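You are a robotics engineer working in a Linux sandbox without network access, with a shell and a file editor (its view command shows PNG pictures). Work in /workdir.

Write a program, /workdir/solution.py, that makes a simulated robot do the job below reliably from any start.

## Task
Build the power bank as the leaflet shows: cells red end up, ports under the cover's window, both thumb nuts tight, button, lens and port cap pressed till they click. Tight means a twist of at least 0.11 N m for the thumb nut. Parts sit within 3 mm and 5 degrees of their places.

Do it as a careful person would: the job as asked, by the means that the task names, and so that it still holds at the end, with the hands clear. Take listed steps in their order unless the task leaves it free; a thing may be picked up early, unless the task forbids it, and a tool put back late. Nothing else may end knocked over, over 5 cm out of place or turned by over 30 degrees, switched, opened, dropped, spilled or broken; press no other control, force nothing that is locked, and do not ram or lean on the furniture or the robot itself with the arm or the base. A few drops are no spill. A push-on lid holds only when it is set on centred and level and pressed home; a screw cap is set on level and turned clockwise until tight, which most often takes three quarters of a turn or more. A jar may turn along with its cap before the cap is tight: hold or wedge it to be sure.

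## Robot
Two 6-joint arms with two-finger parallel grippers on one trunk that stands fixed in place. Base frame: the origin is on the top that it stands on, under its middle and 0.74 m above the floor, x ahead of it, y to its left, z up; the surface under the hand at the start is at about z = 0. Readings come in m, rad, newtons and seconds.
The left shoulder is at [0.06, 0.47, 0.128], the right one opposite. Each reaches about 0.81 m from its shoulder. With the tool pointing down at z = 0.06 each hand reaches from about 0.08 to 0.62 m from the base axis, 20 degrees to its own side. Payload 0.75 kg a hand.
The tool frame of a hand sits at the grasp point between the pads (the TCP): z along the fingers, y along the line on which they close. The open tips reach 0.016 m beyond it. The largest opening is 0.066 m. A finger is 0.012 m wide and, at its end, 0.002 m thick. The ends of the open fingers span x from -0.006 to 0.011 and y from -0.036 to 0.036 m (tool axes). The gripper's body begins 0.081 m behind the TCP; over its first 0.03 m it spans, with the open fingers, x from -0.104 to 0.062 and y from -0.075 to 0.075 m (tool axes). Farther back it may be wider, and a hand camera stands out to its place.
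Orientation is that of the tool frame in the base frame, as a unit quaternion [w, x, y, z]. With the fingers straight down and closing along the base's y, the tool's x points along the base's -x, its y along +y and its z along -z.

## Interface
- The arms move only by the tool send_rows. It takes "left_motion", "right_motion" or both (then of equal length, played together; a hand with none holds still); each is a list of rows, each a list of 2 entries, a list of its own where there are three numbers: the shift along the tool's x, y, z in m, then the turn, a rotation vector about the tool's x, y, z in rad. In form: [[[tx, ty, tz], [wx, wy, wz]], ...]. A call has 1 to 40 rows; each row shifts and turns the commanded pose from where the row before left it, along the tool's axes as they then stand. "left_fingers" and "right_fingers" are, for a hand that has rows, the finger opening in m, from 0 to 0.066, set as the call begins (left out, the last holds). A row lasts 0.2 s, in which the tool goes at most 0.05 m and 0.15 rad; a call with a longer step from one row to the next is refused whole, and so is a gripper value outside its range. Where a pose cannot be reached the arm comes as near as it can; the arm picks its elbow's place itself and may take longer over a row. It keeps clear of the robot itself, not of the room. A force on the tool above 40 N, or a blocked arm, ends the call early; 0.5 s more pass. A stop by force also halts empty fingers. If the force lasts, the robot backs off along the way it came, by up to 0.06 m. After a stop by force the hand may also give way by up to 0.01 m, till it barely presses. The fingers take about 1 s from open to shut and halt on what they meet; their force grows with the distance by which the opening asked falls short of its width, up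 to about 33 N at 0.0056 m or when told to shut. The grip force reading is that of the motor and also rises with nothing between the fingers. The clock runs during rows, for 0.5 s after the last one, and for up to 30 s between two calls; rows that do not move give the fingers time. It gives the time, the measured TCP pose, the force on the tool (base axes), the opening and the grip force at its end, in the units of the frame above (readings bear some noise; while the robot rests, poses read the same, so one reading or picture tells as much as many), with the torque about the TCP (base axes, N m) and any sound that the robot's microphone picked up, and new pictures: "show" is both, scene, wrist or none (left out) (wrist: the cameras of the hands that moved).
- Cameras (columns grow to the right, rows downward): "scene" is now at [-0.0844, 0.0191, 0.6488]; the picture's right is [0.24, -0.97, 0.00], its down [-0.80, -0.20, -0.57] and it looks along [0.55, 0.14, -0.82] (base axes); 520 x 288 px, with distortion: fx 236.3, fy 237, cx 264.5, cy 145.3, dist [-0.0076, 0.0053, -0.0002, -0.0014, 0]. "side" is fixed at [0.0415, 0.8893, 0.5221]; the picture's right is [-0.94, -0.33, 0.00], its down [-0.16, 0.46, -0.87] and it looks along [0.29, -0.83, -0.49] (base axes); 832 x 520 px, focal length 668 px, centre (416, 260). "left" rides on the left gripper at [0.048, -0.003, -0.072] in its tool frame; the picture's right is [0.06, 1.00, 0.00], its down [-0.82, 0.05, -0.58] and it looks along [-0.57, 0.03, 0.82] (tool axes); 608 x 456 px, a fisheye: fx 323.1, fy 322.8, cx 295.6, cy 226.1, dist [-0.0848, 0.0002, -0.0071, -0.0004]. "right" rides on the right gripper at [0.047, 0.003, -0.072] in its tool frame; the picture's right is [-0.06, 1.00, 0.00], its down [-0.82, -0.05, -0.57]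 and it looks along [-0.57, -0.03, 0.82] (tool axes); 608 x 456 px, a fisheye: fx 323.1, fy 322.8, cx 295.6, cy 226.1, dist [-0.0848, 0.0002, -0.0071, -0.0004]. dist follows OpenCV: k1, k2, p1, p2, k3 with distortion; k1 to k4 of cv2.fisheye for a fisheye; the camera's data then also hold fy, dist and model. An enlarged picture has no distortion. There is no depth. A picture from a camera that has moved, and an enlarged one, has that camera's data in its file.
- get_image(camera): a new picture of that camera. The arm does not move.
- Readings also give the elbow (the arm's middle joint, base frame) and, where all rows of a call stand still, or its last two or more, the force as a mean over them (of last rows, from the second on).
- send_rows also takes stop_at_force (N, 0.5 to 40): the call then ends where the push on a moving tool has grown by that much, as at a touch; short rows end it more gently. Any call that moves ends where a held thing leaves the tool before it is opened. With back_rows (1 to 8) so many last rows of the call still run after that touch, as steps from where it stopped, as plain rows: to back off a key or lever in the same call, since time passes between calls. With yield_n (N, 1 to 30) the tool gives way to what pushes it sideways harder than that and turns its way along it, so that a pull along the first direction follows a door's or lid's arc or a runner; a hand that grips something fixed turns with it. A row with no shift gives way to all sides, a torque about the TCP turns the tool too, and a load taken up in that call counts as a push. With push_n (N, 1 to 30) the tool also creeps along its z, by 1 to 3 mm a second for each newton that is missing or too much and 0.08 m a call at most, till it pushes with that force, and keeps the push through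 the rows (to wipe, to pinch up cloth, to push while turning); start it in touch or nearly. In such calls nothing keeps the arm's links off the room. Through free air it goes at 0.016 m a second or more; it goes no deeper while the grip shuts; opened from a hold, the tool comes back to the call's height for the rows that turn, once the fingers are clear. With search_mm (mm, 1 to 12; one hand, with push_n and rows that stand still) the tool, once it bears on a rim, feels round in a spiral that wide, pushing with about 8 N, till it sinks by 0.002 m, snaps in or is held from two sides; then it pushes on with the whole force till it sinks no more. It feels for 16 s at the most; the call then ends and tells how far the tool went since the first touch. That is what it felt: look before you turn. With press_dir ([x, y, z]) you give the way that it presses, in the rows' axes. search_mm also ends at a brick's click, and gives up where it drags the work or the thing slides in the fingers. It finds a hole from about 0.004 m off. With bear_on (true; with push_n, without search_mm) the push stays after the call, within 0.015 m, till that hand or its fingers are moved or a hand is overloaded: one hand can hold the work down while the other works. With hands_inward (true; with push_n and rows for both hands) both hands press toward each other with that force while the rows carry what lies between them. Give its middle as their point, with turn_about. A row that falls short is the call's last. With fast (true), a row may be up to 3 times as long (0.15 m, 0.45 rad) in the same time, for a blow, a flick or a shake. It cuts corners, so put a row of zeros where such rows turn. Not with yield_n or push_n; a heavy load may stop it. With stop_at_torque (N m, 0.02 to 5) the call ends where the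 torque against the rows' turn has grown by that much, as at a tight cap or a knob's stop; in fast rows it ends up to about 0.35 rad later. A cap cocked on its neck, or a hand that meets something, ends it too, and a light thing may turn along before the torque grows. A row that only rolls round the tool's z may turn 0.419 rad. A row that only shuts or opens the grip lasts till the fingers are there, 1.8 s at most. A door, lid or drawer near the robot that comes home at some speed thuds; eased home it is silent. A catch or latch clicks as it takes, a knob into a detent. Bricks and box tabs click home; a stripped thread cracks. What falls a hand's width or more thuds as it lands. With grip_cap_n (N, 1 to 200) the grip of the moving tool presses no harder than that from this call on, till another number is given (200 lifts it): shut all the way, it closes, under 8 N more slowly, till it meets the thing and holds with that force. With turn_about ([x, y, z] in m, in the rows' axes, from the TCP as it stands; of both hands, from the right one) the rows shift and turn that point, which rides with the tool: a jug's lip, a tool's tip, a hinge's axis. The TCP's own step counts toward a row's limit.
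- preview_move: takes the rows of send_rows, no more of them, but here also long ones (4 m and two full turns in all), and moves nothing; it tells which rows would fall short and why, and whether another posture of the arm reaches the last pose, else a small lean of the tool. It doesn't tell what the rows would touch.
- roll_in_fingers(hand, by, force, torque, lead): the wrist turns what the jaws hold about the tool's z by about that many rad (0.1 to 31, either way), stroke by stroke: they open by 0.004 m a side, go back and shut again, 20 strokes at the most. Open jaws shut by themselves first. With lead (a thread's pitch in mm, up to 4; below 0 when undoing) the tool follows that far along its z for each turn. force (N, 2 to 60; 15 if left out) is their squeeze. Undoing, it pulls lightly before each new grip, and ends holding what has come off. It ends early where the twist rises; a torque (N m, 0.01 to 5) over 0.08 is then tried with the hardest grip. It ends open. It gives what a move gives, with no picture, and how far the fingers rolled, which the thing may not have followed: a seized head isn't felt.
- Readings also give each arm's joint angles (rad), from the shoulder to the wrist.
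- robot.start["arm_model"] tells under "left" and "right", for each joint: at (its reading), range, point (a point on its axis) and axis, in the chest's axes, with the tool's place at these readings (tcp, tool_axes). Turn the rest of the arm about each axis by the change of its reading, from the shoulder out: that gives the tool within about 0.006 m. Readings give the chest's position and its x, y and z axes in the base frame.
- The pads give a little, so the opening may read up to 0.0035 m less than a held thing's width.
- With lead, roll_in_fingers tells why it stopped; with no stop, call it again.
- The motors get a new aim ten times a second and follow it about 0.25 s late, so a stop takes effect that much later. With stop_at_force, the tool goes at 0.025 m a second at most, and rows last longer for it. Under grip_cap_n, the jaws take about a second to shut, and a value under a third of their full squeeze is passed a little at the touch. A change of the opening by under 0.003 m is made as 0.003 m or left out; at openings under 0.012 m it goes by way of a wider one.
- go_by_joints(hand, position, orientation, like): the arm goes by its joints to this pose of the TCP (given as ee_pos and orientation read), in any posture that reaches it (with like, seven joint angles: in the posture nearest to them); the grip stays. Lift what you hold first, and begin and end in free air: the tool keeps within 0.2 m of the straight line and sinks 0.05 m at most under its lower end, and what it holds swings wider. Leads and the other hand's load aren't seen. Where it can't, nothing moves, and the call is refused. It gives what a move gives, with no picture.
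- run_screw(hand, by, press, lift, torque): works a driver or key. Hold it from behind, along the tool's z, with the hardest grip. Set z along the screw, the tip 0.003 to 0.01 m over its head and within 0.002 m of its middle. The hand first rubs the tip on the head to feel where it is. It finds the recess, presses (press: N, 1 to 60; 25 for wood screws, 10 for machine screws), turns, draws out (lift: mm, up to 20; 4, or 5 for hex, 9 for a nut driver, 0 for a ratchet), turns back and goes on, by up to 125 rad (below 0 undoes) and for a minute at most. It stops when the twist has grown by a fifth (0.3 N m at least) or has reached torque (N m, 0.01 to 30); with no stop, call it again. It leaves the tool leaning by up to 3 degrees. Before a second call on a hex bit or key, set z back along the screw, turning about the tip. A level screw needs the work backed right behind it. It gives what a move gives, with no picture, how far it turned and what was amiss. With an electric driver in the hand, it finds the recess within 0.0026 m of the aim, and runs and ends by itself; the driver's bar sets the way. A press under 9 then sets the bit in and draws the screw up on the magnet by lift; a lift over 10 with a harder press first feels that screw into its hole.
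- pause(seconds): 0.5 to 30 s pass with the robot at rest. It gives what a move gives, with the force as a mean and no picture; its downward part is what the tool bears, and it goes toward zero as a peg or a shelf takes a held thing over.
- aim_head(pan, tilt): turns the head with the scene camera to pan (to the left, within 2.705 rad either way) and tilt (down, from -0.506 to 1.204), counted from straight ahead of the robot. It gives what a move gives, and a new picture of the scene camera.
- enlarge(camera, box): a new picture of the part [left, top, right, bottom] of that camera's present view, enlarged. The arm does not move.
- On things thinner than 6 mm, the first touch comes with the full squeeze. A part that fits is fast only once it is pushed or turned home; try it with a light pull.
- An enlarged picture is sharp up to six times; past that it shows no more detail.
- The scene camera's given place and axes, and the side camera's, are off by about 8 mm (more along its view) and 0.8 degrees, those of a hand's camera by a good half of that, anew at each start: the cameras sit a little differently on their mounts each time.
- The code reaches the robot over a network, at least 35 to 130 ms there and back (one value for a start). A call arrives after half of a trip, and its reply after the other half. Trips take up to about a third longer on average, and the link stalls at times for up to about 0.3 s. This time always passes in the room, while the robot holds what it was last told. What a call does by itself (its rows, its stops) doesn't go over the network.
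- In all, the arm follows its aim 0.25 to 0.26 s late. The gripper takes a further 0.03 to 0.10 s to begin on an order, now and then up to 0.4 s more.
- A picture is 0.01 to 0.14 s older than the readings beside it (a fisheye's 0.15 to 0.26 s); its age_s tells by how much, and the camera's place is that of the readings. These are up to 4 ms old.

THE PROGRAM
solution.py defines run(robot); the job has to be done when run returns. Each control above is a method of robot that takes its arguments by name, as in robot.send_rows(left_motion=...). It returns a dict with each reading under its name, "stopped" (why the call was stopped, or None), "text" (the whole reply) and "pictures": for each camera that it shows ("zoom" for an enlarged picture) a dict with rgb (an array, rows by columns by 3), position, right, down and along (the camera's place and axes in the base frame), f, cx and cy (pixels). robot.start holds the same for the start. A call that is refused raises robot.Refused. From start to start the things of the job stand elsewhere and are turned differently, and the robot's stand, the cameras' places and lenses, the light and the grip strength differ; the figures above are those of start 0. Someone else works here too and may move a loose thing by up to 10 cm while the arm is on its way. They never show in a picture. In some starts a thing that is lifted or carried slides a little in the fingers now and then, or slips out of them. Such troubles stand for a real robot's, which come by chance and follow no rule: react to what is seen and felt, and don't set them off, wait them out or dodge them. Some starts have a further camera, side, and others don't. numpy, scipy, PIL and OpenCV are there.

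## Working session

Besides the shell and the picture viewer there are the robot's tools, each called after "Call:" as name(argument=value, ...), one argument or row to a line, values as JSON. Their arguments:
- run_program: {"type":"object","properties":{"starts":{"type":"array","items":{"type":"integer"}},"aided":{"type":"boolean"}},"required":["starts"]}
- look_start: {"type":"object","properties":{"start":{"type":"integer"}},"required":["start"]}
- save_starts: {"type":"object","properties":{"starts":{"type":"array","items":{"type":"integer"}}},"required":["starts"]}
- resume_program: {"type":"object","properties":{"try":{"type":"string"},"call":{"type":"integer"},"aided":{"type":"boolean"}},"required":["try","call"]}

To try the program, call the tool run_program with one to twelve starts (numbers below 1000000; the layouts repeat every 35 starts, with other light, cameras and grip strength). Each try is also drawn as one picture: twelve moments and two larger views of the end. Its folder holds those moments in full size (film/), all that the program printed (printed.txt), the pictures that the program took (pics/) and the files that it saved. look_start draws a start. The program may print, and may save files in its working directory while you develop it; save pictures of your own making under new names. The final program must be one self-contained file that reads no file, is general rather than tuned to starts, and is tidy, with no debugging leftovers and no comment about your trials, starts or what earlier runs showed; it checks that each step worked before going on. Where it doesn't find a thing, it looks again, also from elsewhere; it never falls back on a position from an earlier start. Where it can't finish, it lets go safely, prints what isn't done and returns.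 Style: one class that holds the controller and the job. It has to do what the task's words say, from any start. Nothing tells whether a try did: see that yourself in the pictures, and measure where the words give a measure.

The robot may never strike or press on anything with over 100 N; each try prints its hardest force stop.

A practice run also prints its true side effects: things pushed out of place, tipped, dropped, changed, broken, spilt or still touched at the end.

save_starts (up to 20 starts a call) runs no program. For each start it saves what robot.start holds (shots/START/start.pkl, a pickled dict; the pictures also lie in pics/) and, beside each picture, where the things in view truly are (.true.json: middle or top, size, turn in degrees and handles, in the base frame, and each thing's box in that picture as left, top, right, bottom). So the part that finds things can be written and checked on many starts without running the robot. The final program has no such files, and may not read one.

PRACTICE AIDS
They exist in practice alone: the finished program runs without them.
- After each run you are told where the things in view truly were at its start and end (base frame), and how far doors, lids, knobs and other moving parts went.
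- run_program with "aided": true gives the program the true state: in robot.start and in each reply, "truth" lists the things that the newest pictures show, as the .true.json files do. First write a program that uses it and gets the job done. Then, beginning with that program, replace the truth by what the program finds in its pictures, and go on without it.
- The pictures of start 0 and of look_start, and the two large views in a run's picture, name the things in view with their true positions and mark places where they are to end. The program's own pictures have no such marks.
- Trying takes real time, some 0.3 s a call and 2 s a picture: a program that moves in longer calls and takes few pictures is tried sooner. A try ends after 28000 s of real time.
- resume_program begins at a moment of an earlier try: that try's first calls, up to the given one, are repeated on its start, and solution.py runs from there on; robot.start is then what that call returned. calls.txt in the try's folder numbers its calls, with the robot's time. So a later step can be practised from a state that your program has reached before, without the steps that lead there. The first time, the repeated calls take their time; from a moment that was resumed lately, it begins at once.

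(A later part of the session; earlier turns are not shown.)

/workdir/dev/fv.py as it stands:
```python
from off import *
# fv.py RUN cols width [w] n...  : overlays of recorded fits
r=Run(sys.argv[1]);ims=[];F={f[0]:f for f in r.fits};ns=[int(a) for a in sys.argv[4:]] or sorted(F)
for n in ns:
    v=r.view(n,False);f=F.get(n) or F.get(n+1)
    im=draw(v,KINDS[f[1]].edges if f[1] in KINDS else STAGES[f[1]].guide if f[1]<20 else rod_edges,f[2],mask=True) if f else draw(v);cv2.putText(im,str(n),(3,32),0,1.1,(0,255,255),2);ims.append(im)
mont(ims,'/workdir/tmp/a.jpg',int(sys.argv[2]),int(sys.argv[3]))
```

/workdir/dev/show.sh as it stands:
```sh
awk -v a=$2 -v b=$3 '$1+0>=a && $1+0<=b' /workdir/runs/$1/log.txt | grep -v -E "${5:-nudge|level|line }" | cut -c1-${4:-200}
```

Call:
run_program(
  starts=[62,63,64,65,66,68,85,86],
)

```text
start 62: the program ran to its end; ended at 2190 s after 1570 calls; force stops 0; side effects: none; picture: runs/046_start62/film.png
truly, at the start (base frame, m): cell cage middle [0.439, 0.255, 0.028], turned -125.0 degrees; cell middle [0.237, 0.47, 0.041], turned -93.0 degrees; cell middle [0.248, 0.39, 0.041], turned -90.0 degrees; cell middle [0.248, 0.34, 0.041], turned -90.0 degrees; cell middle [0.248, 0.29, 0.041], turned -90.0 degrees; cell middle [0.3, 0.44, 0.041], turned -90.0 degrees; cell middle [0.3, 0.39, 0.041], turned -90.0 degrees; cell middle [0.3, 0.34, 0.041], turned -90.0 degrees; cell middle [0.3, 0.261, 0.041], turned -60.0 degrees; contact plate middle [0.251, 0.01, 0.022], turned -90.0 degrees; spacer middle [0.297, -0.138, 0.014], turned -17.0 degrees; spacer middle [0.213, -0.075, 0.014], turned -179.0 degrees; charger board middle [0.331, 0.01, 0.026], turned -90.0 degrees; orange case middle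 [0.396, 0.395, 0.054], turned 15.0 degrees; top cover middle [0.418, 0.01, 0.026], turned -90.0 degrees; thumb nut middle [0.337, -0.105, 0.015], turned 61.0 degrees
truly, at the end (base frame, m): cell cage middle [0.308, 0.17, 0.036], turned -91.0 degrees; cell middle [0.298, 0.201, 0.048], turned -41.0 degrees; cell middle [0.319, 0.138, 0.048], turned 171.0 degrees; cell middle [0.319, 0.159, 0.048], turned -146.0 degrees; cell middle [0.319, 0.181, 0.048], turned -148.0 degrees; cell middle [0.319, 0.201, 0.048], turned 11.0 degrees; cell middle [0.297, 0.138, 0.048], turned -110.0 degrees; cell middle [0.297, 0.159, 0.048], turned -103.0 degrees; cell middle [0.298, 0.181, 0.048], turned -42.0 degrees; contact plate middle [0.308, 0.17, 0.083], turned -91.0 degrees; spacer middle [0.308, 0.118, 0.091], turned -19.0 degrees; spacer middle [0.31, 0.222, 0.091], turned -133.0 degrees; charger board middle [0.309, 0.169, 0.103], turned -91.0 degrees; orange case middle [0.308, 0.17, 0.062], turned -91.0 degrees; top cover middle [0.308, 0.17, 0.113], turned -91.0 degrees; thumb nut middle [0.307, 0.118, 0.119], turned -92.0 degrees

REFUSED 1334 go_by_joints it found no way there; nothing moved
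REFUSED 1339 go_by_joints it found no way there; nothing moved
REFUSED 1344 go_by_joints it found no way there; nothing moved
REFUSED 1349 go_by_joints it found no way there; nothing moved
REFUSED 1357 go_by_joints it found no way there; nothing moved
REFUSED 1365 go_by_joints it found no way there; nothing moved
1379 stage 17 MISHAP the hand does not get over it
REFUSED 1383 go_by_joints it found no way there; nothing moved
REFUSED 1391 go_by_joints it found no way there; nothing moved
REFUSED 1397 go_by_joints it found no way there; nothing moved
REFUSED 1403 go_by_joints it found no way there; nothing moved
REFUSED 1409 go_by_joints it found no way there; nothing moved
REFUSED 1415 go_by_joints it found no way there; nothing moved
REFUSED 1421 go_by_joints it found no way there; nothing moved
REFUSED 1427 go_by_joints it found no way there; nothing moved
REFUSED 1433 go_by_joints it found no way there; nothing moved
REFUSED 1440 go_by_joints it found no way there; nothing moved
REFUSED 1445 go_by_joints it found no way there; nothing moved
REFUSED 1450 go_by_joints it found no way there; nothing moved
REFUSED 1455 go_by_joints it found no way there; nothing moved
REFUSED 1461 go_by_joints it found no way there; nothing moved
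REFUSED 1467 go_by_joints it found no way there; nothing moved
REFUSED 1473 go_by_joints it found no way there; nothing moved
REFUSED 1479 go_by_joints it found no way there; nothing moved
REFUSED 1485 go_by_joints it found no way there; nothing moved
REFUSED 1491 go_by_joints it found no way there; nothing moved
REFUSED 1497 go_by_joints it found no way there; nothing moved
REFUSED 1503 go_by_joints it found no way there; nothing moved
REFUSED 1509 go_by_joints it found no way there; nothing moved
REFUSED 1516 go_by_joints it found no way there; nothing moved
REFUSED 1521 go_by_joints it found no way there; nothing moved
REFUSED 1526 go_by_joints it found no way there; nothing moved
REFUSED 1531 go_by_joints it found no way there; nothing moved
REFUSED 1536 go_by_joints it found no way there; nothing moved
REFUSED 1544 go_by_joints it found no way there; nothing moved
REFUSED 1552 go_by_joints it found no way there; nothing moved
1562 stage 17 MISHAP the fingers did not close on it
Stopped: button: the fingers did not close on it. Not fitted: button, lens, port cap
REFUSED 1569 go_by_joints it found no way there; nothing moved
fitted 17 cpu 165.1 clock 2190 calls 1570

start 63: the program ran to its end; ended at 1245 s after 933 calls; force stops 0; side effects: none; picture: runs/046_start63/film.png
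truly, at the start (base frame, m): cell cage middle [0.446, 0.289, 0.028], turned -151.0 degrees; cell middle [0.272, 0.519, 0.009], turned 0.0 degrees; cell middle [0.248, 0.39, 0.041], turned -90.0 degrees; cell middle [0.248, 0.34, 0.041], turned -90.0 degrees; cell middle [0.248, 0.29, 0.041], turned -90.0 degrees; cell middle [0.3, 0.44, 0.041], turned -90.0 degrees; cell middle [0.321, 0.395, 0.041], turned -140.0 degrees; cell middle [0.3, 0.34, 0.041], turned -90.0 degrees; cell middle [0.339, 0.277, 0.041], turned -34.0 degrees; contact plate middle [0.251, 0.01, 0.022], turned -90.0 degrees; spacer middle [0.254, -0.105, 0.014], turned 82.0 degrees; spacer middle [0.262, -0.132, 0.014], turned 56.0 degrees; charger board middle [0.331, 0.01, 0.026], turned -90.0 degrees; orange case middle [0.413, 0.405, 0.054], turned -90.0 degrees; top cover middle [0.418, 0.01, 0.026], turned -90.0 degrees; thumb nut middle [0.319, -0.079, 0.015], turned 73.0 degrees
truly, at the end (base frame, m): cell cage middle [0.308, 0.169, 0.036], turned 90.0 degrees; cell middle [0.297, 0.201, 0.048], turned 173.0 degrees; cell middle [0.297, 0.138, 0.048], turned -86.0 degrees; cell middle [0.297, 0.159, 0.048], turned -98.0 degrees; cell middle [0.319, 0.159, 0.048], turned -140.0 degrees; cell middle [0.319, 0.201, 0.048], turned -146.0 degrees; cell middle [0.297, 0.18, 0.048], turned -63.0 degrees; cell middle [0.319, 0.18, 0.048], turned -146.0 degrees; cell middle [0.318, 0.137, 0.048], turned -123.0 degrees; contact plate middle [0.308, 0.17, 0.083], turned -90.0 degrees; spacer middle [0.307, 0.221, 0.091], turned -175.0 degrees; spacer middle [0.308, 0.117, 0.091], turned 35.0 degrees; charger board middle [0.308, 0.169, 0.103], turned -90.0 degrees; orange case middle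 [0.5, 0.407, 0.035], turned -100.0 degrees; top cover middle [0.418, 0.01, 0.026], turned -90.0 degrees; thumb nut middle [0.319, -0.079, 0.015], turned 73.0 degrees
526 stage 11 MISHAP it is no longer where it was seen
642 stage 13 MISHAP it has shifted in the fingers
683 stage 13 MISHAP it is not to be seen
766 stage 13 MISHAP it is not to be seen
849 stage 13 MISHAP it is not to be seen
932 stage 13 MISHAP it is not to be seen
Stopped: case: it is not to be seen. Not fitted: case, cover, thumb nut, thumb nut, button, lens, port cap
fitted 13 cpu 66.1 clock 1245 calls 933

start 64: the program ran to its end; ended at 1873 s after 1159 calls; force stops 0; side effects: none; picture: runs/046_start64/film.png
truly, at the start (base frame, m): cell cage middle [0.448, 0.276, 0.028], turned 137.0 degrees; cell middle [0.237, 0.459, 0.041], turned 169.0 degrees; cell middle [0.248, 0.39, 0.041], turned -90.0 degrees; cell middle [0.248, 0.34, 0.041], turned -90.0 degrees; cell middle [0.248, 0.29, 0.041], turned -90.0 degrees; cell middle [0.3, 0.44, 0.041], turned -90.0 degrees; cell middle [0.3, 0.39, 0.041], turned -90.0 degrees; cell middle [0.3, 0.34, 0.041], turned -90.0 degrees; cell middle [0.336, 0.297, 0.041], turned 28.0 degrees; contact plate middle [0.251, 0.01, 0.022], turned -90.0 degrees; spacer middle [0.208, -0.15, 0.006], turned -158.0 degrees; spacer middle [0.199, -0.08, 0.006], turned 17.0 degrees; charger board middle [0.331, 0.01, 0.026], turned -90.0 degrees; orange case middle [0.413, 0.405, 0.054], turned -90.0 degrees; top cover middle [0.418, 0.01, 0.026], turned -90.0 degrees; thumb nut middle [0.288, -0.113, 0.015], turned 73.0 degrees
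truly, at the end (base frame, m): cell cage middle [0.308, 0.169, 0.036], turned -91.0 degrees; cell middle [0.297, 0.138, 0.048], turned -87.0 degrees; cell middle [0.298, 0.159, 0.048], turned -98.0 degrees; cell middle [0.298, 0.18, 0.048], turned 11.0 degrees; cell middle [0.319, 0.158, 0.048], turned -167.0 degrees; cell middle [0.318, 0.137, 0.048], turned 168.0 degrees; cell middle [0.319, 0.201, 0.048], turned -125.0 degrees; cell middle [0.298, 0.201, 0.048], turned 128.0 degrees; contact plate middle [0.308, 0.169, 0.083], turned -91.0 degrees; spacer middle [0.309, 0.221, 0.091], turned 154.0 degrees; spacer middle [0.307, 0.117, 0.091], turned -104.0 degrees; charger board middle [0.308, 0.169, 0.103], turned -91.0 degrees; orange case middle [0.308, 0.169, 0.062], turned -90.0 degrees; top cover middle [0.308, 0.169, 0.113], turned -90.0 degrees; thumb nut middle [0.308, 0.221, 0.119], turned 6.0 degrees; thumb nut middle [0.307, 0.117, 0.119], turned 170.0 degrees
864 stage 17 MISHAP there is no room for the fingers
909 stage 17 MISHAP there is no room for the fingers
992 stage 17 MISHAP there is no room for the fingers
1076 stage 17 MISHAP there is no room for the fingers
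1158 stage 17 MISHAP there is no room for the fingers
Stopped: button: there is no room for the fingers. Not fitted: button, lens, port cap
fitted 17 cpu 159.6 clock 1873 calls 1159

start 65: the program ran to its end; ended at 1677 s after 1050 calls; force stops 0; side effects: none; picture: runs/046_start65/film.png
truly, at the start (base frame, m): cell cage middle [0.418, 0.27, 0.028], turned -90.0 degrees; cell middle [0.218, 0.469, 0.041], turned 42.0 degrees; cell middle [0.248, 0.39, 0.041], turned -90.0 degrees; cell middle [0.248, 0.34, 0.041], turned -90.0 degrees; cell middle [0.22, 0.257, 0.041], turned -13.0 degrees; cell middle [0.348, 0.479, 0.041], turned 121.0 degrees; cell middle [0.3, 0.39, 0.041], turned -90.0 degrees; cell middle [0.3, 0.34, 0.041], turned -90.0 degrees; cell middle [0.316, 0.273, 0.041], turned 43.0 degrees; contact plate middle [0.251, 0.01, 0.022], turned -90.0 degrees; spacer middle [0.32, -0.125, 0.014], turned -120.0 degrees; spacer middle [0.245, -0.12, 0.014], turned 92.0 degrees; charger board middle [0.331, 0.01, 0.026], turned -90.0 degrees; orange case middle [0.422, 0.367, 0.054], turned -171.0 degrees; top cover middle [0.418, 0.01, 0.026], turned -90.0 degrees; thumb nut middle [0.197, -0.086, 0.009], turned -88.0 degrees
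truly, at the end (base frame, m): cell cage middle [0.308, 0.169, 0.036], turned -91.0 degrees; cell middle [0.297, 0.138, 0.048], turned -86.0 degrees; cell middle [0.297, 0.159, 0.048], turned -102.0 degrees; cell middle [0.297, 0.18, 0.048], turned 94.0 degrees; cell middle [0.319, 0.201, 0.048], turned 64.0 degrees; cell middle [0.319, 0.179, 0.048], turned -170.0 degrees; cell middle [0.318, 0.137, 0.048], turned 179.0 degrees; cell middle [0.297, 0.201, 0.048], turned 146.0 degrees; contact plate middle [0.308, 0.169, 0.083], turned -91.0 degrees; spacer middle [0.307, 0.117, 0.091], turned -152.0 degrees; spacer middle [0.309, 0.221, 0.091], turned -100.0 degrees; charger board middle [0.308, 0.169, 0.103], turned -90.0 degrees; orange case middle [0.308, 0.17, 0.062], turned 89.0 degrees; top cover middle [0.308, 0.17, 0.113], turned -91.0 degrees; thumb nut middle [0.309, 0.221, 0.119], turned 13.0 degrees; thumb nut middle [0.307, 0.117, 0.119], turned -113.0 degrees
884 stage 17 MISHAP it is no longer where it was seen
The power bank is built.
fitted 20 cpu 76.9 clock 1677 calls 1050

start 66: the program ran to its end; ended at 1512 s after 963 calls; force stops 0; side effects: none; picture: runs/046_start66/film.png
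truly, at the start (base frame, m): cell cage middle [0.437, 0.27, 0.028], turned 13.0 degrees; cell middle [0.263, 0.476, 0.041], turned 44.0 degrees; cell middle [0.248, 0.39, 0.041], turned -90.0 degrees; cell middle [0.248, 0.34, 0.041], turned -90.0 degrees; cell middle [0.248, 0.29, 0.041], turned -90.0 degrees; cell middle [0.3, 0.44, 0.041], turned -90.0 degrees; cell middle [0.3, 0.39, 0.041], turned -90.0 degrees; cell middle [0.3, 0.34, 0.041], turned -90.0 degrees; cell middle [0.3, 0.29, 0.041], turned -90.0 degrees; contact plate middle [0.251, 0.01, 0.022], turned -90.0 degrees; spacer middle [0.299, -0.131, 0.014], turned -139.0 degrees; charger board middle [0.331, 0.01, 0.026], turned -90.0 degrees; orange case middle [0.39, 0.358, 0.054], turned 2.0 degrees; top cover middle [0.418, 0.01, 0.026], turned -90.0 degrees; thumb nut middle [0.245, -0.126, 0.015], turned 97.0 degrees; thumb nut middle [0.391, -0.104, 0.015], turned 44.0 degrees
truly, at the end (base frame, m): cell cage middle [0.308, 0.169, 0.036], turned -90.0 degrees; cell middle [0.319, 0.18, 0.048], turned -57.0 degrees; cell middle [0.318, 0.158, 0.048], turned -163.0 degrees; cell middle [0.319, 0.2, 0.048], turned -122.0 degrees; cell middle [0.297, 0.158, 0.048], turned -103.0 degrees; cell middle [0.318, 0.137, 0.048], turned 160.0 degrees; cell middle [0.297, 0.137, 0.048], turned -93.0 degrees; cell middle [0.297, 0.18, 0.048], turned -108.0 degrees; cell middle [0.297, 0.201, 0.048], turned 4.0 degrees; contact plate middle [0.308, 0.169, 0.083], turned -90.0 degrees; spacer middle [0.308, 0.221, 0.091], turned 25.0 degrees; charger board middle [0.308, 0.169, 0.103], turned -91.0 degrees; orange case middle [0.308, 0.169, 0.062], turned -91.0 degrees; top cover middle [0.308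, 0.169, 0.113], turned -91.0 degrees; thumb nut middle [0.307, 0.117, 0.119], turned -23.0 degrees; thumb nut middle [0.308, 0.221, 0.119], turned -83.0 degrees
The power bank is built.
fitted 20 cpu 51.6 clock 1512 calls 963

start 68: the program ran to its end; ended at 1588 s after 1000 calls; force stops 0; side effects: none; picture: runs/046_start68/film.png
truly, at the start (base frame, m): cell cage middle [0.418, 0.27, 0.028], turned -90.0 degrees; cell middle [0.24, 0.468, 0.041], turned -42.0 degrees; cell middle [0.248, 0.39, 0.041], turned -90.0 degrees; cell middle [0.248, 0.34, 0.041], turned -90.0 degrees; cell middle [0.248, 0.29, 0.041], turned -90.0 degrees; cell middle [0.345, 0.462, 0.041], turned -35.0 degrees; cell middle [0.3, 0.39, 0.041], turned -90.0 degrees; cell middle [0.325, 0.346, 0.041], turned -49.0 degrees; cell middle [0.293, 0.26, 0.041], turned 71.0 degrees; contact plate middle [0.251, 0.01, 0.022], turned -90.0 degrees; spacer middle [0.274, -0.16, 0.006], turned 106.0 degrees; spacer middle [0.234, -0.114, 0.014], turned 172.0 degrees; charger board middle [0.331, 0.01, 0.026], turned -90.0 degrees; orange case middle [0.413, 0.405, 0.054], turned -90.0 degrees; top cover middle [0.418, 0.01, 0.026], turned -90.0 degrees; thumb nut middle [0.333, -0.092, 0.015], turned -90.0 degrees
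truly, at the end (base frame, m): cell cage middle [0.308, 0.169, 0.036], turned -91.0 degrees; cell middle [0.318, 0.158, 0.048], turned -136.0 degrees; cell middle [0.319, 0.201, 0.048], turned -117.0 degrees; cell middle [0.297, 0.137, 0.048], turned -86.0 degrees; cell middle [0.298, 0.201, 0.048], turned 24.0 degrees; cell middle [0.297, 0.18, 0.048], turned 33.0 degrees; cell middle [0.318, 0.137, 0.048], turned 172.0 degrees; cell middle [0.318, 0.18, 0.048], turned -126.0 degrees; cell middle [0.297, 0.159, 0.048], turned 64.0 degrees; contact plate middle [0.308, 0.169, 0.083], turned -90.0 degrees; spacer middle [0.308, 0.117, 0.091], turned 89.0 degrees; spacer middle [0.309, 0.221, 0.091], turned -16.0 degrees; charger board middle [0.308, 0.169, 0.103], turned -90.0 degrees; orange case middle [0.308, 0.169, 0.062], turned -91.0 degrees; top cover middle [0.308, 0.169, 0.113], turned -90.0 degrees; thumb nut middle [0.308, 0.221, 0.119], turned -130.0 degrees
The power bank is built.
fitted 20 cpu 67.3 clock 1588 calls 1000

start 85: the program ran to its end; ended at 1550 s after 959 calls; force stops 0; side effects: none; picture: runs/046_start85/film.png
truly, at the start (base frame, m): cell cage middle [0.418, 0.27, 0.028], turned -90.0 degrees; cell middle [0.234, 0.466, 0.041], turned 139.0 degrees; cell middle [0.248, 0.39, 0.041], turned -90.0 degrees; cell middle [0.248, 0.34, 0.041], turned -90.0 degrees; cell middle [0.248, 0.29, 0.041], turned -90.0 degrees; cell middle [0.279, 0.45, 0.041], turned -11.0 degrees; cell middle [0.3, 0.39, 0.041], turned -90.0 degrees; cell middle [0.3, 0.34, 0.041], turned -90.0 degrees; cell middle [0.303, 0.264, 0.041], turned -20.0 degrees; contact plate middle [0.251, 0.01, 0.022], turned -90.0 degrees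; spacer middle [0.322, -0.125, 0.014], turned 106.0 degrees; spacer middle [0.239, -0.137, 0.014], turned 13.0 degrees; charger board middle [0.331, 0.01, 0.026], turned -90.0 degrees; orange case middle [0.413, 0.405, 0.054], turned -90.0 degrees; top cover middle [0.418, 0.01, 0.026], turned -90.0 degrees; thumb nut middle [0.274, -0.103, 0.015], turned 134.0 degrees
truly, at the end (base frame, m): cell cage middle [0.309, 0.169, 0.036], turned -90.0 degrees; cell middle [0.299, 0.179, 0.049], turned 116.0 degrees; cell middle [0.32, 0.158, 0.049], turned -162.0 degrees; cell middle [0.32, 0.201, 0.049], turned -117.0 degrees; cell middle [0.319, 0.179, 0.049], turned -130.0 degrees; cell middle [0.298, 0.137, 0.049], turned -29.0 degrees; cell middle [0.319, 0.137, 0.049], turned 165.0 degrees; cell middle [0.299, 0.2, 0.049], turned -9.0 degrees; cell middle [0.298, 0.158, 0.049], turned -31.0 degrees; contact plate middle [0.309, 0.169, 0.083], turned -90.0 degrees; spacer middle [0.309, 0.221, 0.091], turned -115.0 degrees; spacer middle [0.309, 0.117, 0.091], turned 3.0 degrees; charger board middle [0.308, 0.169, 0.103], turned -90.0 degrees; orange case middle [0.308, 0.169, 0.062], turned -90.0 degrees; top cover middle [0.308, 0.169, 0.113], turned -90.0 degrees; thumb nut middle [0.309, 0.221, 0.119], turned 121.0 degrees
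The power bank is built.
fitted 20 cpu 48.9 clock 1550 calls 959

start 86: the program ran to its end; ended at 1790 s after 1062 calls; force stops 0; side effects: none; picture: runs/046_start86/film.png
truly, at the start (base frame, m): cell cage middle [0.418, 0.22, 0.028], turned -90.0 degrees; cell middle [0.248, 0.39, 0.041], turned -90.0 degrees; cell middle [0.248, 0.34, 0.041], turned -90.0 degrees; cell middle [0.248, 0.29, 0.041], turned -90.0 degrees; cell middle [0.248, 0.24, 0.041], turned -90.0 degrees; cell middle [0.3, 0.39, 0.041], turned -90.0 degrees; cell middle [0.331, 0.342, 0.041], turned 171.0 degrees; cell middle [0.3, 0.29, 0.041], turned -90.0 degrees; cell middle [0.331, 0.206, 0.041], turned -63.0 degrees; contact plate middle [0.251, -0.04, 0.022], turned -90.0 degrees; spacer middle [0.262, -0.163, 0.014], turned 37.0 degrees; spacer middle [0.2, -0.086, 0.006], turned 147.0 degrees; charger board middle [0.331, -0.04, 0.026], turned -90.0 degrees; orange case middle [0.413, 0.355, 0.054], turned -90.0 degrees; top cover middle [0.418, -0.04, 0.026], turned -90.0 degrees; thumb nut middle [0.318, -0.183, 0.015], turned -35.0 degrees
truly, at the end (base frame, m): cell cage middle [0.308, 0.12, 0.036], turned -90.0 degrees; cell middle [0.318, 0.151, 0.048], turned -115.0 degrees; cell middle [0.318, 0.109, 0.048], turned -133.0 degrees; cell middle [0.318, 0.088, 0.048], turned -162.0 degrees; cell middle [0.297, 0.088, 0.048], turned -96.0 degrees; cell middle [0.297, 0.109, 0.048], turned 157.0 degrees; cell middle [0.297, 0.13, 0.048], turned -80.0 degrees; cell middle [0.297, 0.152, 0.048], turned 84.0 degrees; contact plate middle [0.308, 0.12, 0.083], turned -91.0 degrees; spacer middle [0.308, 0.171, 0.091], turned -43.0 degrees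; spacer middle [0.307, 0.068, 0.091], turned -177.0 degrees; charger board middle [0.308, 0.119, 0.103], turned -91.0 degrees; orange case middle [0.307, 0.12, 0.062], turned -91.0 degrees; top cover middle [0.308, 0.119, 0.113], turned -91.0 degrees; thumb nut middle [0.307, 0.068, 0.119], turned -140.0 degrees; thumb nut middle [0.308, 0.171, 0.119], turned -131.0 degrees
The power bank is built.
fitted 20 cpu 89.0 clock 1790 calls 1062
```

```bash
cd /workdir; awk '/== 17/,0' runs/046_start62/log.txt | grep -v "nudge\|line \|level" | cut -c1-240 | head -90
```

```text
== 17: call 858 clock 1387 cpu 43
858 PLAN right button shift 2.5 alpha 58 [435.57 -88.43  14.42] [238.55  70.     9.55] tilts 32 44
863 measure button [-0.14 -0.44 -0.04  0.31 -0.4  63.6 ] 0.88 0.79
868 at grip [  1.78   0.87   1.49  -0.97  -3.41 -22.54]
869 shut 0.0119 23.9 [  1.97   0.83   1.68   1.2   -2.61 -24.05]
876 held button [ -1.56  -0.14  -0.42  35.09 420.11 -16.2 ] 0.78 from plan [   0.13   -3.85   -1.54 -419.77   41.53   -7.53]
886 set [-2.26  2.57 29.37 34.51 69.11 -6.53] [ -0.1 -15.    9. ]
902 identify button [238.13  72.36  44.63] ['butt t89 y178 z14 0.16 -66', 'butt t88 y-91 z15 0.15 -68', 'butt t89 y-7 z15 0.14 -70', 'butt t91 y-146 z14 0.11 -74', 'butt t91 y-53 z14 0.09 -78']
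902 MISHAP it is not to be seen
988 identify button [260.    66.5   14.42] ['butt t90 y56 z15 0.99 94', 'butt t90 y56 z15 0.99 94', 'butt t90 y56 z15 0.99 94', 'butt t91 y-124 z15 0.85 78', 'butt t91 y-124 z15 0.85 78']
988 survey port cap 402 150 16 y106 t0; button 259 68 14 y56 t90; lens 431 108 14 y-155 t0
988 PLAN left button shift 1.4 alpha 135 [254.43  70.94  14.42] [420.   426.    14.42] tilts 45 45
996 measure button [-0.28  0.67 -0.3  -0.65 -0.97  4.13] 0.94 1.0
1005 MISHAP the hand does not get over it
1176 identify button [260.    66.5   14.42] ['butt t90 y56 z15 1.00 96', 'butt t90 y56 z15 1.00 96', 'butt t90 y57 z15 1.00 96', 'butt t90 y-124 z15 0.86 80', 'butt t90 y-124 z15 0.86 80']
1176 survey port cap 402 150 16 y106 t0; button 259 68 14 y56 t90; lens 431 108 14 y-155 t0
1176 PLAN left button shift 1.4 alpha 135 [254.31  70.88  14.42] [354.8  417.    14.42] tilts 45 45
1183 measure button [-0.08  1.14 -0.04  1.9   2.86 -3.61] 0.98 0.95
1192 MISHAP the hand does not get over it
1363 identify button [260.    66.5   14.42] ['butt t90 y57 z15 0.93 82', 'butt t90 y57 z15 0.93 82', 'butt t90 y56 z15 0.92 80', 'butt t90 y-123 z15 0.84 76', 'butt t90 y-123 z15 0.83 74']
1363 survey port cap 402 150 16 y106 t0; button 259 68 14 y57 t90; lens 431 108 14 y-155 t0
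1363 PLAN left button shift -1.9 alpha 148 [254.1   71.04  14.42] [363.   425.2   14.42] tilts 58 58
1370 measure button [ -0.18   1.3   -0.1    0.33   0.5  -24.62] 0.67 1.0
1379 MISHAP the hand does not get over it
1550 identify button [260.    66.5   14.42] ['butt t89 y59 z15 0.79 56', 'butt t90 y57 z15 0.75 48', 'butt t90 y57 z15 0.75 48', 'butt t91 y-121 z15 0.66 36', 'butt t90 y-123 z15 0.64 32']
1550 survey port cap 402 150 16 y106 t0; button 259 68 14 y59 t90; lens 431 108 14 y-155 t0
1550 PLAN left button shift -1.5 alpha 120 [254.19  70.84  14.42] [384.   370.    14.42] tilts 30 30
1557 measure button [  0.12   0.82   0.08   1.66   2.65 -40.36] 1.0 1.0
1561 at grip [ -9.26  -3.43  -7.23  28.85 -18.84 -33.  ]
1562 shut 0.0 18.7 [ -8.35  -6.44  -6.47  32.67 -22.69 -36.04]
1562 MISHAP the fingers did not close on it
```

```bash
cd /workdir; awk '/== 13/,0' runs/046_start63/log.txt | grep -v "nudge\|line \|level" | cut -c1-300 | head -30; echo; grep "survey" runs/046_start64/log.txt | cut -c1-900 | head -2;  awk '/== 17/,0' runs/046_start64/log.txt | grep -v "nudge\|line " | cut -c1-300 | head -20
```

```text
== 13: call 629 clock 886 cpu 41
629 PLAN left case fit 5.1 alpha 0 [412.62 404.67   8.  ] [307.8  169.38  15.78] tilts 0 0
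633 measure case [ 1.   -0.01  0.71  0.5  -2.16  2.96] 0.98 1.0
636 at grip [ 0.31  0.97 -0.1  -5.68 -3.43 -7.53]
637 shut 0.0578 13.0 [ 0.33  0.72  0.19 -3.31 -0.61 -7.27]
  [639] stopped: stopped in row 5 (left hand): the held thing left the tool; the commanded pose is now the measured one
642 held case [  3.94  -3.64  -3.13 -44.83  -7.01 -13.16] 0.42 from plan [  3.88  -4.01  -2.95 -44.97  -6.39 -13.  ]
642 MISHAP it has shifted in the fingers
683 survey cover 418 10 22 y0 t0; port cap 408 158 16 y15 t0; button 445 -108 14 y-86 t0; lens 384 104 14 y168 t0; thumb nut 319 -79 14 y-56 t0; thumb nut 478 -149 6 y95 t0
683 MISHAP it is not to be seen
766 survey cover 418 10 22 y-0 t0; port cap 408 158 16 y15 t0; button 445 -108 14 y-86 t0; lens 384 104 14 y168 t0; thumb nut 319 -79 14 y-56 t0; thumb nut 478 -149 6 y95 t0
766 MISHAP it is not to be seen
849 survey cover 418 10 22 y-0 t0; port cap 408 158 16 y15 t0; button 445 -108 14 y-86 t0; lens 384 104 14 y168 t0; thumb nut 319 -79 14 y-56 t0; thumb nut 478 -149 6 y95 t0
849 MISHAP it is not to be seen
932 survey cover 418 10 22 y-0 t0; port cap 408 158 16 y15 t0; button 445 -108 14 y-86 t0; lens 384 104 14 y168 t0; thumb nut 319 -79 14 y-56 t0; thumb nut 478 -149 6 y95 t0
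932 MISHAP it is not to be seen

163 survey case 413 405 54 y-0 t0; cage 448 276 28 y47 t0; cover 418 10 22 y0 t0; plate 251 10 22 y0 t0; board 331 10 21 y-0 t0; cell 248 290 40 y108 t0; cell 248 340 40 y61 t0; cell 300 440 40 y173 t0; cell 336 297 40 y-130 t0; cell 300 340 40 y20 t0; cell 248 389 40 y163 t0; cell 300 391 40 y10 t0; cell 237 458 40 y117 t0; port cap 371 177 16 y103 t0; button 472 -156 6 y3 t90; lens 385 128 14 y-20 t0; thumb nut 437 -129 14 y43 t0; thumb nut 288 -114 14 y-109 t0; spacer 199 -80 6 y173 t0; spacer 208 -151 6 y6 t0
909 survey port cap 371 177 16 y103 t0; button 472 -156 6 y3 t90; lens 385 128 14 y-20 t0
== 17: call 864 clock 1432 cpu 51
864   level [np.float64(-999.5)]
864   level [np.float64(-9.3)]
864   level [np.float64(-3.3)]
864 MISHAP there is no room for the fingers
909 identify button [ 468.5 -155.5    6. ] ['butt t90 y3 z7 0.73 52', 'butt t90 y-177 z7 0.69 36', 'butt t85 y-9 z6 0.42 -16', 'butt t94 y169 z6 0.38 -28', 'butt t91 y-163 z7 0.33 -32']
909 survey port cap 371 177 16 y103 t0; button 472 -156 6 y3 t90; lens 385 128 14 y-20 t0
909   level [np.float64(-999.5)]
909   level [np.float64(-9.1)]
909   level [np.float64(-3.4)]
909 MISHAP there is no room for the fingers
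992 survey port cap 371 177 16 y103 t0; button 472 -156 6 y3 t90; lens 385 128 14 y-20 t0
992   level [np.float64(-999.5)]
992   level [np.float64(-9.1)]
992   level [np.float64(-3.4)]
992 MISHAP there is no room for the fingers
1076 survey port cap 371 177 16 y103 t0; button 472 -156 6 y3 t90; lens 385 128 14 y-20 t0
1076   level [np.float64(-999.5)]
1076   level [np.float64(-9.1)]
1076   level [np.float64(-3.4)]
```

```bash
cd /workdir; dev/show.sh 046_start62 863 905 260 "xxx" | head -70; cat dev/mv.py
```

```text
863 measure button [-0.14 -0.44 -0.04  0.31 -0.4  63.6 ] 0.88 0.79
865    nudge [0. 0. 0. 0. 0. 0.] [ -2.42  -0.72  -4.28   9.82   0.74 -11.92]
865 line 0 [ 4.74 -2.36 -0.06] 1.1
866    nudge [ 9.9  -2.98 10.3  -4.77 -8.6   2.94] [ 10.56  -4.02  15.55   3.85 -14.03  -8.32]
866 line 1 [-1.34  0.27  0.03] -0.8
867    nudge [  0.    -0.     0.   -16.27  -3.83   0.  ] [  0.97  -0.62   1.45 -33.45  -3.76  21.39]
867 line 2 [ 0.31 -0.73  0.05] -0.2
868    nudge [ 0.   33.98  0.    0.    0.    0.  ] [  0.42  38.2    0.58  17.52  -3.18 -23.5 ]
868 at grip [  1.78   0.87   1.49  -0.97  -3.41 -22.54]
869 shut 0.0119 23.9 [  1.97   0.83   1.68   1.2   -2.61 -24.05]
876 held button [ -1.56  -0.14  -0.42  35.09 420.11 -16.2 ] 0.78 from plan [   0.13   -3.85   -1.54 -419.77   41.53   -7.53]
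878    nudge [0. 0. 0. 0. 0. 0.] [-0.17 -0.4   0.3   1.56 -1.46 23.3 ]
878 line 0 [-0.52 -3.62 -0.07] 10.6
879    nudge [ 12.6   55.84 -10.34 -80.86  27.83  46.13] [  3.91   1.77  -0.09 -12.08  10.21   6.71]
879 line 1 [-1.28 -4.27 -0.07] 12.7
880    nudge [  8.68  54.07 -10.25 -68.78  17.62  39.42] [ 0.52  1.1  -1.23 -1.69  1.97  0.13]
880 line 2 [-1.36 -4.26 -0.07] 12.9
881    nudge [  8.16  52.97  -9.02 -67.08  15.66  39.28] [ 0.02 -0.19  0.03 -0.07 -0.41 -0.61]
881 line 3 [-1.38 -4.18 -0.07] 13.0
882    nudge [  8.14  53.16  -9.05 -67.01  16.07  39.89] [-0.01  0.08 -0.17 -0.05  0.14 -1.36]
882 line 4 [-1.37 -4.18 -0.07] 13.0
883    nudge [  8.15  53.09  -8.88 -66.96  15.93  41.25] [ 0.06  0.04  0.06 -0.33 -0.36 -0.51]
883 line 5 [-1.39 -4.09 -0.06] 13.0
884    nudge [  8.09  53.05  -8.94 -66.62  16.29  41.76] [-0.1   0.77 -1.63  0.54  0.87 -0.4 ]
884 line 6 [-1.36 -4.03 -0.07] 13.0
885    nudge [  8.19  52.28  -7.31 -67.16  15.42  42.16] [ 0.22  0.02  0.09 -0.28 -0.3  -0.49]
885 line 7 [-1.47 -3.93 -0.06] 13.0
886    nudge [ 0.   57.18  0.    0.    0.    0.  ] [ 0.09  1.96 -4.32 -0.18  1.05 -7.17]
886 set [-2.26  2.57 29.37 34.51 69.11 -6.53] [ -0.1 -15.    9. ]
902 identify button [238.13  72.36  44.63] ['butt t89 y178 z14 0.16 -66', 'butt t88 y-91 z15 0.15 -68', 'butt t89 y-7 z15 0.14 -70', 'butt t91 y-146 z14 0.11 -74', 'butt t91 y-53 z14 0.09 -78']
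902 MISHAP it is not to be seen
import sys; sys.path.insert(0,'/workdir/dev')
from harness import *
d=Un(open(f'/workdir/runs/{sys.argv[1]}/dev.pkl','rb')).load()
a,b=int(sys.argv[2]),int(sys.argv[3])
for m in d['moves']:
    if a<=m['n']<=b: print(m['n'],m['arm'][0],len(m['aims']),'q',np.round(m['q'],3),'q-aim',np.round(1000*(m['q']-m['aims'][-1]),1),'way',m['way'].astype(int),'F',m['force'], (m['stopped'] or '')[:30])
if len(sys.argv)>4:
  for n,name,k,r in d['calls']:
    if a<=n<=b and 'text' in r: print(n,name,' | '.join(l for l in r['text'].split('\n') if not l.startswith(('left_','right_','chest','head pan'))))
```

```bash
cd /workdir; python3 dev/mv.py 046_start62 868 892 t | cut -c1-330; python3 dev/mv.py 046_start62 988 1007 t | cut -c1-330;  grep -n "REFUSED" runs/046_start62/printed.txt | head -3; cd dev; python3 fv.py 046_start62 3 400 863 876 996
```

```text
868 r 7 q [ 0.83  0.41  1.81 -0.18  0.33  0.26] q-aim [-10.6   9.7   7.5  14.4  -0.4 -16.2] way [1 1 0 0 0 0] F [-3.8 -4.   2.2] 
869 r 1 q [ 0.83  0.41  1.81 -0.18  0.33  0.27] q-aim [ -9.7  10.3   7.2   7.7   0.9 -10.6] way [1 1 0 0 0 0] F [-6.2 -7.3  3.4] 
870 r 4 q [ 0.83  0.37  1.79 -0.14  0.4   0.22] q-aim [ -7.2  51.1  15.3   7.1  -2.8 -12. ] way [ 1 -1 -1  1  1 -1] F [-1.2 -0.7 -9.2] 
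871 r 6 q [ 0.82  0.18  1.46 -0.07  0.92  0.12] q-aim [-6.2 48.9 14.9  1.2  0.9  1.5] way [-1 -1 -1  1  1 -1] F [-0.1  0.  -7.8] 
873 r 26 q [ 1.53  0.8   1.11 -0.79  1.26 -1.37] q-aim [ 0.1  2.1  2.   7.8 -1.5 -2.3] way [ 1  1  1 -1 -1  1] F [-0.5  3.9  4.5] 
877 r 3 q [ 1.6   0.89  1.12 -1.12  1.37 -1.18] q-aim [-15.5 -50.    7.1  82.8 -31.3 -72. ] way [0 0 0 0 0 0] F [-0.7 -9.8 14.2] 
878 r 6 q [ 1.6   0.89  1.12 -1.12  1.37 -1.16] q-aim [-0.2 28.6  7.5  1.6 -1.5 23.3] way [0 0 0 0 0 0] F [-1.  10.3  4.2] 
879 r 6 q [ 1.61  0.89  1.12 -1.13  1.38 -1.15] q-aim [-11.7 -48.7  27.6  70.3 -19.1 -16.1] way [0 0 0 0 0 0] F [  0.5 -16.1   8.4] 
880 r 6 q [ 1.61  0.89  1.12 -1.13  1.38 -1.15] q-aim [-11.  -47.6  26.4  67.1 -15.7 -39.3] way [0 0 0 0 0 0] F [  0.2 -15.9   7.9] 
881 r 6 q [ 1.61  0.89  1.12 -1.13  1.38 -1.15] q-aim [-11.  -47.8  26.4  67.  -16.1 -39.9] way [0 0 0 0 0 0] F [  0.4 -14.9   8.4] 
882 r 6 q [ 1.61  0.89  1.12 -1.13  1.38 -1.15] q-aim [-11.  -47.7  26.2  67.  -15.9 -41.3] way [0 0 0 0 0 0] F [  0.4 -14.6   8.4] 
883 r 6 q [ 1.61  0.89  1.12 -1.13  1.38 -1.16] q-aim [-11.  -47.6  26.3  66.6 -16.3 -41.8] way [0 0 0 0 0 0] F [  0.3 -12.4   9.6] 
884 r 6 q [ 1.61  0.89  1.11 -1.13  1.38 -1.16] q-aim [-11.1 -46.9  24.7  67.2 -15.4 -42.2] way [0 0 0 0 0 0] F [  0.8 -12.1   8.1] 
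885 r 6 q [ 1.61  0.89  1.11 -1.13  1.38 -1.16] q-aim [-10.8 -46.8  24.8  66.9 -15.7 -42.7] way [0 0 0 0 0 0] F [  0.9 -12.4   8.8] 
886 r 10 q [ 1.61  0.9   1.11 -1.13  1.39 -1.16] q-aim [  0.1 -49.8   2.9  -0.2   1.1  -7.2] way [0 0 0 0 0 0] F [ -0.1 -15.    9. ] 
887 r 1 q [ 1.61  0.9   1.11 -1.13  1.39 -1.16] q-aim [-0.2  0.4 -1.   0.2  0.2  0.1] way [0 0 0 0 0 0] F [  1.4 -14.9  10.6] 
888 r 16 q [ 1.63  0.78  1.33 -1.14  1.35 -1.03] q-aim [-147.   429.  -642.2  -43.4  -10.6 -247.7] way [0 0 0 0 0 0] F [-1.1 19.3 -5.9] 
889 r 10 q [ 1.63  0.78  1.33 -1.14  1.35 -1.03] q-aim [-150.   651.  -521.2  -74.8 -153.5   15.7] way [0 0 0 0 0 0] F [-1.2 17.9 -6.1] 
891 r 35 q [ 1.63  0.78  1.33 -1.14  1.35 -1.02] q-aim [ 1423.   1137.6  -527.1 -1158.1  -210.  -1235.9] way [0 0 0 0 0 0] F [-0.6  8.4 -1.3] 
892 l 17 q [1.25 0.37 1.44 0.11 1.3  1.93] q-aim [-2.4  3.4 -7.9 -1.8 10.4  0.9] way [ 1  1  1  1 -1 -1] F [ 3.  -3.2  5.6] 
868 send_rows clock: 1418.1 | right joints allow a turn about the tool's z of: [2.793, -3.316]
869 send_rows clock: 1419.1 | right joints allow a turn about the tool's z of: [2.793, -3.316]
870 send_rows clock: 1420.5 | right joints allow a turn about the tool's z of: [2.793, -3.316]
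871 send_rows clock: 1422.3 | right joints allow a turn about the tool's z of: [2.793, -3.142]
872 go_by_joints clock: 1423.1
873 send_rows clock: 1429.3 | right joints allow a turn about the tool's z of: [4.363, -1.571]
874 pause clock: 1430.4
875 get_image taken
876 enlarge 5.61 times; it has an f, cx and cy of its own
877 send_rows clock: 1432.4 | right hand out of reach, approached as far as the arm can: row 4 (row 4: the arm would meet the robot's body; short by 0.003 m and 0.087 rad) | right joints allow a turn about the tool's z of: [4.189, -1.745]
878 send_rows clock: 1434.2 | right joints allow a turn about the tool's z of: [4.189, -1.92]
879 send_rows clock: 1435.0 | right hand out of reach, approached as far as the arm can: row 1 (row 1: the arm would meet the robot's body; short by 0.01 m and 0.017 rad) | right joints allow a turn about the tool's z of: [4.189, -1.92]
880 send_rows clock: 1435.8 | right hand out of reach, approached as far as the arm can: row 1 (row 1: the arm would meet the robot's body; short by 0.004 m and 0.035 rad) | right joints allow a turn about the tool's z of: [4.189, -1.92]
881 send_rows clock: 1436.6 | right hand out of reach, approached as far as the arm can: row 1 (row 1: the arm would meet the robot's body; short by 0.003 m and 0.035 rad) | right joints allow a turn about the tool's z of: [4.189, -1.92]
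882 send_rows clock: 1437.6 | right hand out of reach, approached as far as the arm can: row 2 (row 2: the arm would meet the robot's body; short by 0.008 m and 0.052 rad) | right joints allow a turn about the tool's z of: [4.189, -1.92]
883 send_rows clock: 1438.6 | right hand out of reach, approached as far as the arm can: row 2 (row 2: the arm would meet the robot's body; short by 0.008 m and 0.052 rad) | right joints allow a turn about the tool's z of: [4.189, -1.92]
884 send_rows clock: 1439.4 | right hand out of reach, approached as far as the arm can: row 1 (row 1: the arm would meet the robot's body; short by 0.003 m and 0.035 rad) | right joints allow a turn about the tool's z of: [4.189, -1.92]
885 send_rows clock: 1440.4 | right hand out of reach, approached as far as the arm can: row 2 (row 2: the arm would meet the robot's body; short by 0.008 m and 0.052 rad) | right joints allow a turn about the tool's z of: [4.189, -1.92]
886 send_rows clock: 1441.8 | right hand out of reach, approached as far as the arm can: row 4 (row 4: the arm would meet the robot's body; short by 0.003 m and 0.0 rad) | right joints allow a turn about the tool's z of: [4.189, 0.0]
887 send_rows clock: 1442.8 | right joints allow a turn about the tool's z of: [4.189, 0.0]
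888 send_rows clock: 1444.2 | right hand out of reach, approached as far as the arm can: row 4 (row 4: the arm would meet the robot's body; short by 0.01 m and 0.0 rad) | right joints allow a turn about the tool's z of: [4.014, 0.0]
889 send_rows clock: 1445.1 | right hand out of reach, approached as far as the arm can: row 1 (row 1: the arm would meet the robot's body; short by 0.042 m and 0.052 rad) | right joints allow a turn about the tool's z of: [4.014, 0.0]
890 go_by_joints clock: 1445.9
891 send_rows clock: 1446.7 | right hand out of reach, approached as far as the arm can: row 1 (row 1: the arm would meet the robot's body; short by 0.033 m and 0.017 rad) | right joints allow a turn about the tool's z of: [4.014, 0.0]
892 send_rows clock: 1450.7 | left joints allow a turn about the tool's z of: [4.887, -1.047]
989 r 10 q [ 1.64  0.78  1.32 -1.11  1.34 -1.02] q-aim [-145.8  653.6 -517.3  -73.1 -157.7   20.6] way [0 0 0 0 0 0] F [ 0.2  1.8 -8.7] 
991 r 34 q [ 1.64  0.78  1.32 -1.11  1.34 -1.01] q-aim [ 1431.1  1135.5  -536.2 -1130.   -220.2 -1226.5] way [0 0 0 0 0 0] F [-0.8  3.2 -8.7] 
993 l 37 q [ 1.33  0.16  2.18 -1.28  0.55 -1.24] q-aim [ -1.1 -28.2  -9.5  16.4  23.9  -4.2] way [0 0 0 0 0 0] F [ 2.4 -0.1 12.6] 
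997 l 3 q [ 1.33  0.16  2.18 -1.28  0.54 -1.24] q-aim [  -8.4  -65.8  -29.1  191.2   32.6 -207.4] way [0 0 0 0 0 0] F [ 2.4 -1.1 11.5] 
998 l 6 q [ 1.33  0.16  2.18 -1.28  0.54 -1.24] q-aim [-0.7 19.6  7.7  0.  -7.6 -4. ] way [0 0 0 0 0 0] F [ 1.  -1.3  2.8] 
999 l 6 q [ 1.33  0.16  2.19 -1.32  0.53 -1.2 ] q-aim [ -10.   -66.6  -19.5  147.5    8.9 -164.7] way [0 0 0 0 0 0] F [2.3 0.8 9.2] 
1000 l 6 q [ 1.33  0.16  2.19 -1.31  0.53 -1.2 ] q-aim [  -8.6  -65.9  -20.1  154.4   15.1 -164.4] way [0 0 0 0 0 0] F [4.9 0.5 8.7] 
1001 l 6 q [ 1.33  0.16  2.19 -1.31  0.53 -1.2 ] q-aim [  -8.   -65.5  -20.3  154.6   16.4 -164.2] way [0 0 0 0 0 0] F [3.7 1.7 8.3] 
1002 l 6 q [ 1.33  0.16  2.19 -1.31  0.53 -1.2 ] q-aim [  -7.8  -65.6  -20.2  154.6   16.4 -164.2] way [0 0 0 0 0 0] F [3.8 2.  9.8] 
1003 l 6 q [ 1.33  0.16  2.19 -1.31  0.53 -1.2 ] q-aim [  -7.6  -65.5  -20.1  154.7   16.3 -164.1] way [0 0 0 0 0 0] F [3.9 0.3 8.8] 
1004 l 6 q [ 1.33  0.16  2.19 -1.31  0.53 -1.2 ] q-aim [  -7.4  -65.5  -20.   154.8   16.3 -164.1] way [0 0 0 0 0 0] F [3.4 0.5 8.4] 
1005 l 6 q [ 1.33  0.16  2.19 -1.31  0.53 -1.2 ] q-aim [  -7.2  -65.4  -19.9  154.8   16.3 -164. ] way [0 0 0 0 0 0] F [4.2 1.1 9. ] 
1006 l 1 q [ 1.33  0.16  2.19 -1.31  0.53 -1.2 ] q-aim [ 0.   0.1  0.3 -0.4  0.1  1.5] way [0 0 0 0 0 0] F [3.1 0.5 8.3] 
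1007 l 4 q [ 1.34  0.09  2.16 -1.14  0.57 -1.41] q-aim [  5.   34.7  17.2   4.1  -2.8 -17.7] way [ 0 -1 -1  1  1 -1] F [ 1.9  1.1 -7.6] 
988 enlarge 5.63 times; it has an f, cx and cy of its own
989 send_rows clock: 1571.2 | right hand out of reach, approached as far as the arm can: row 1 (row 1: the arm would meet the robot's body; short by 0.038 m and 0.052 rad) | right joints allow a turn about the tool's z of: [4.014, 0.0]
991 send_rows clock: 1572.1 | right hand out of reach, approached as far as the arm can: row 1 (row 1: the arm would meet the robot's body; short by 0.041 m and 0.052 rad) | right joints allow a turn about the tool's z of: [4.014, 0.0]
992 send_rows clock: 1580.8 | left joints allow a turn about the tool's z of: [1.745, -4.189]
993 send_rows clock: 1585.0 | left hand out of reach, approached as far as the arm can: row 18 (row 18: the arm would meet the other arm; short by 0.006 m and 0.0 rad) | left joints allow a turn about the tool's z of: [0.0, -4.189]
994 pause clock: 1586.0
995 get_image taken
996 enlarge 5.69 times; it has an f, cx and cy of its own
997 send_rows clock: 1587.1 | left hand out of reach, approached as far as the arm can: row 1 (row 1: the arm would meet the other arm; short by 0.014 m and 0.017 rad) | left joints allow a turn about the tool's z of: [0.0, -4.189]
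998 send_rows clock: 1588.9 | left joints allow a turn about the tool's z of: [1.745, -4.189]
999 send_rows clock: 1589.8 | left hand out of reach, approached as far as the arm can: row 1 (row 1: the arm would meet the other arm; short by 0.016 m and 0.017 rad) | left joints allow a turn about the tool's z of: [0.0, -4.189]
1000 send_rows clock: 1590.6 | left hand out of reach, approached as far as the arm can: row 1 (row 1: the arm would meet the other arm; short by 0.013 m and 0.017 rad) | left joints allow a turn about the tool's z of: [0.0, -4.189]
1001 send_rows clock: 1591.4 | left hand out of reach, approached as far as the arm can: row 1 (row 1: the arm would meet the other arm; short by 0.013 m and 0.017 rad) | left joints allow a turn about the tool's z of: [0.0, -4.189]
1002 send_rows clock: 1592.2 | left hand out of reach, approached as far as the arm can: row 1 (row 1: the arm would meet the other arm; short by 0.013 m and 0.017 rad) | left joints allow a turn about the tool's z of: [0.0, -4.189]
1003 send_rows clock: 1593.0 | left hand out of reach, approached as far as the arm can: row 1 (row 1: the arm would meet the other arm; short by 0.012 m and 0.017 rad) | left joints allow a turn about the tool's z of: [0.0, -4.189]
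1004 send_rows clock: 1593.8 | left hand out of reach, approached as far as the arm can: row 1 (row 1: the arm would meet the other arm; short by 0.014 m and 0.017 rad) | left joints allow a turn about the tool's z of: [0.0, -4.189]
1005 send_rows clock: 1594.6 | left hand out of reach, approached as far as the arm can: row 1 (row 1: the arm would meet the other arm; short by 0.012 m and 0.017 rad) | left joints allow a turn about the tool's z of: [0.0, -4.189]
1006 send_rows clock: 1595.3 | left joints allow a turn about the tool's z of: [0.0, -4.189]
1007 send_rows clock: 1596.8 | left joints allow a turn about the tool's z of: [1.571, -0.698]
3:REFUSED 897 go_by_joints it found no way there; nothing moved
5:REFUSED 904 go_by_joints it found no way there; nothing moved
6:REFUSED 990 go_by_joints it found no way there; nothing moved
```

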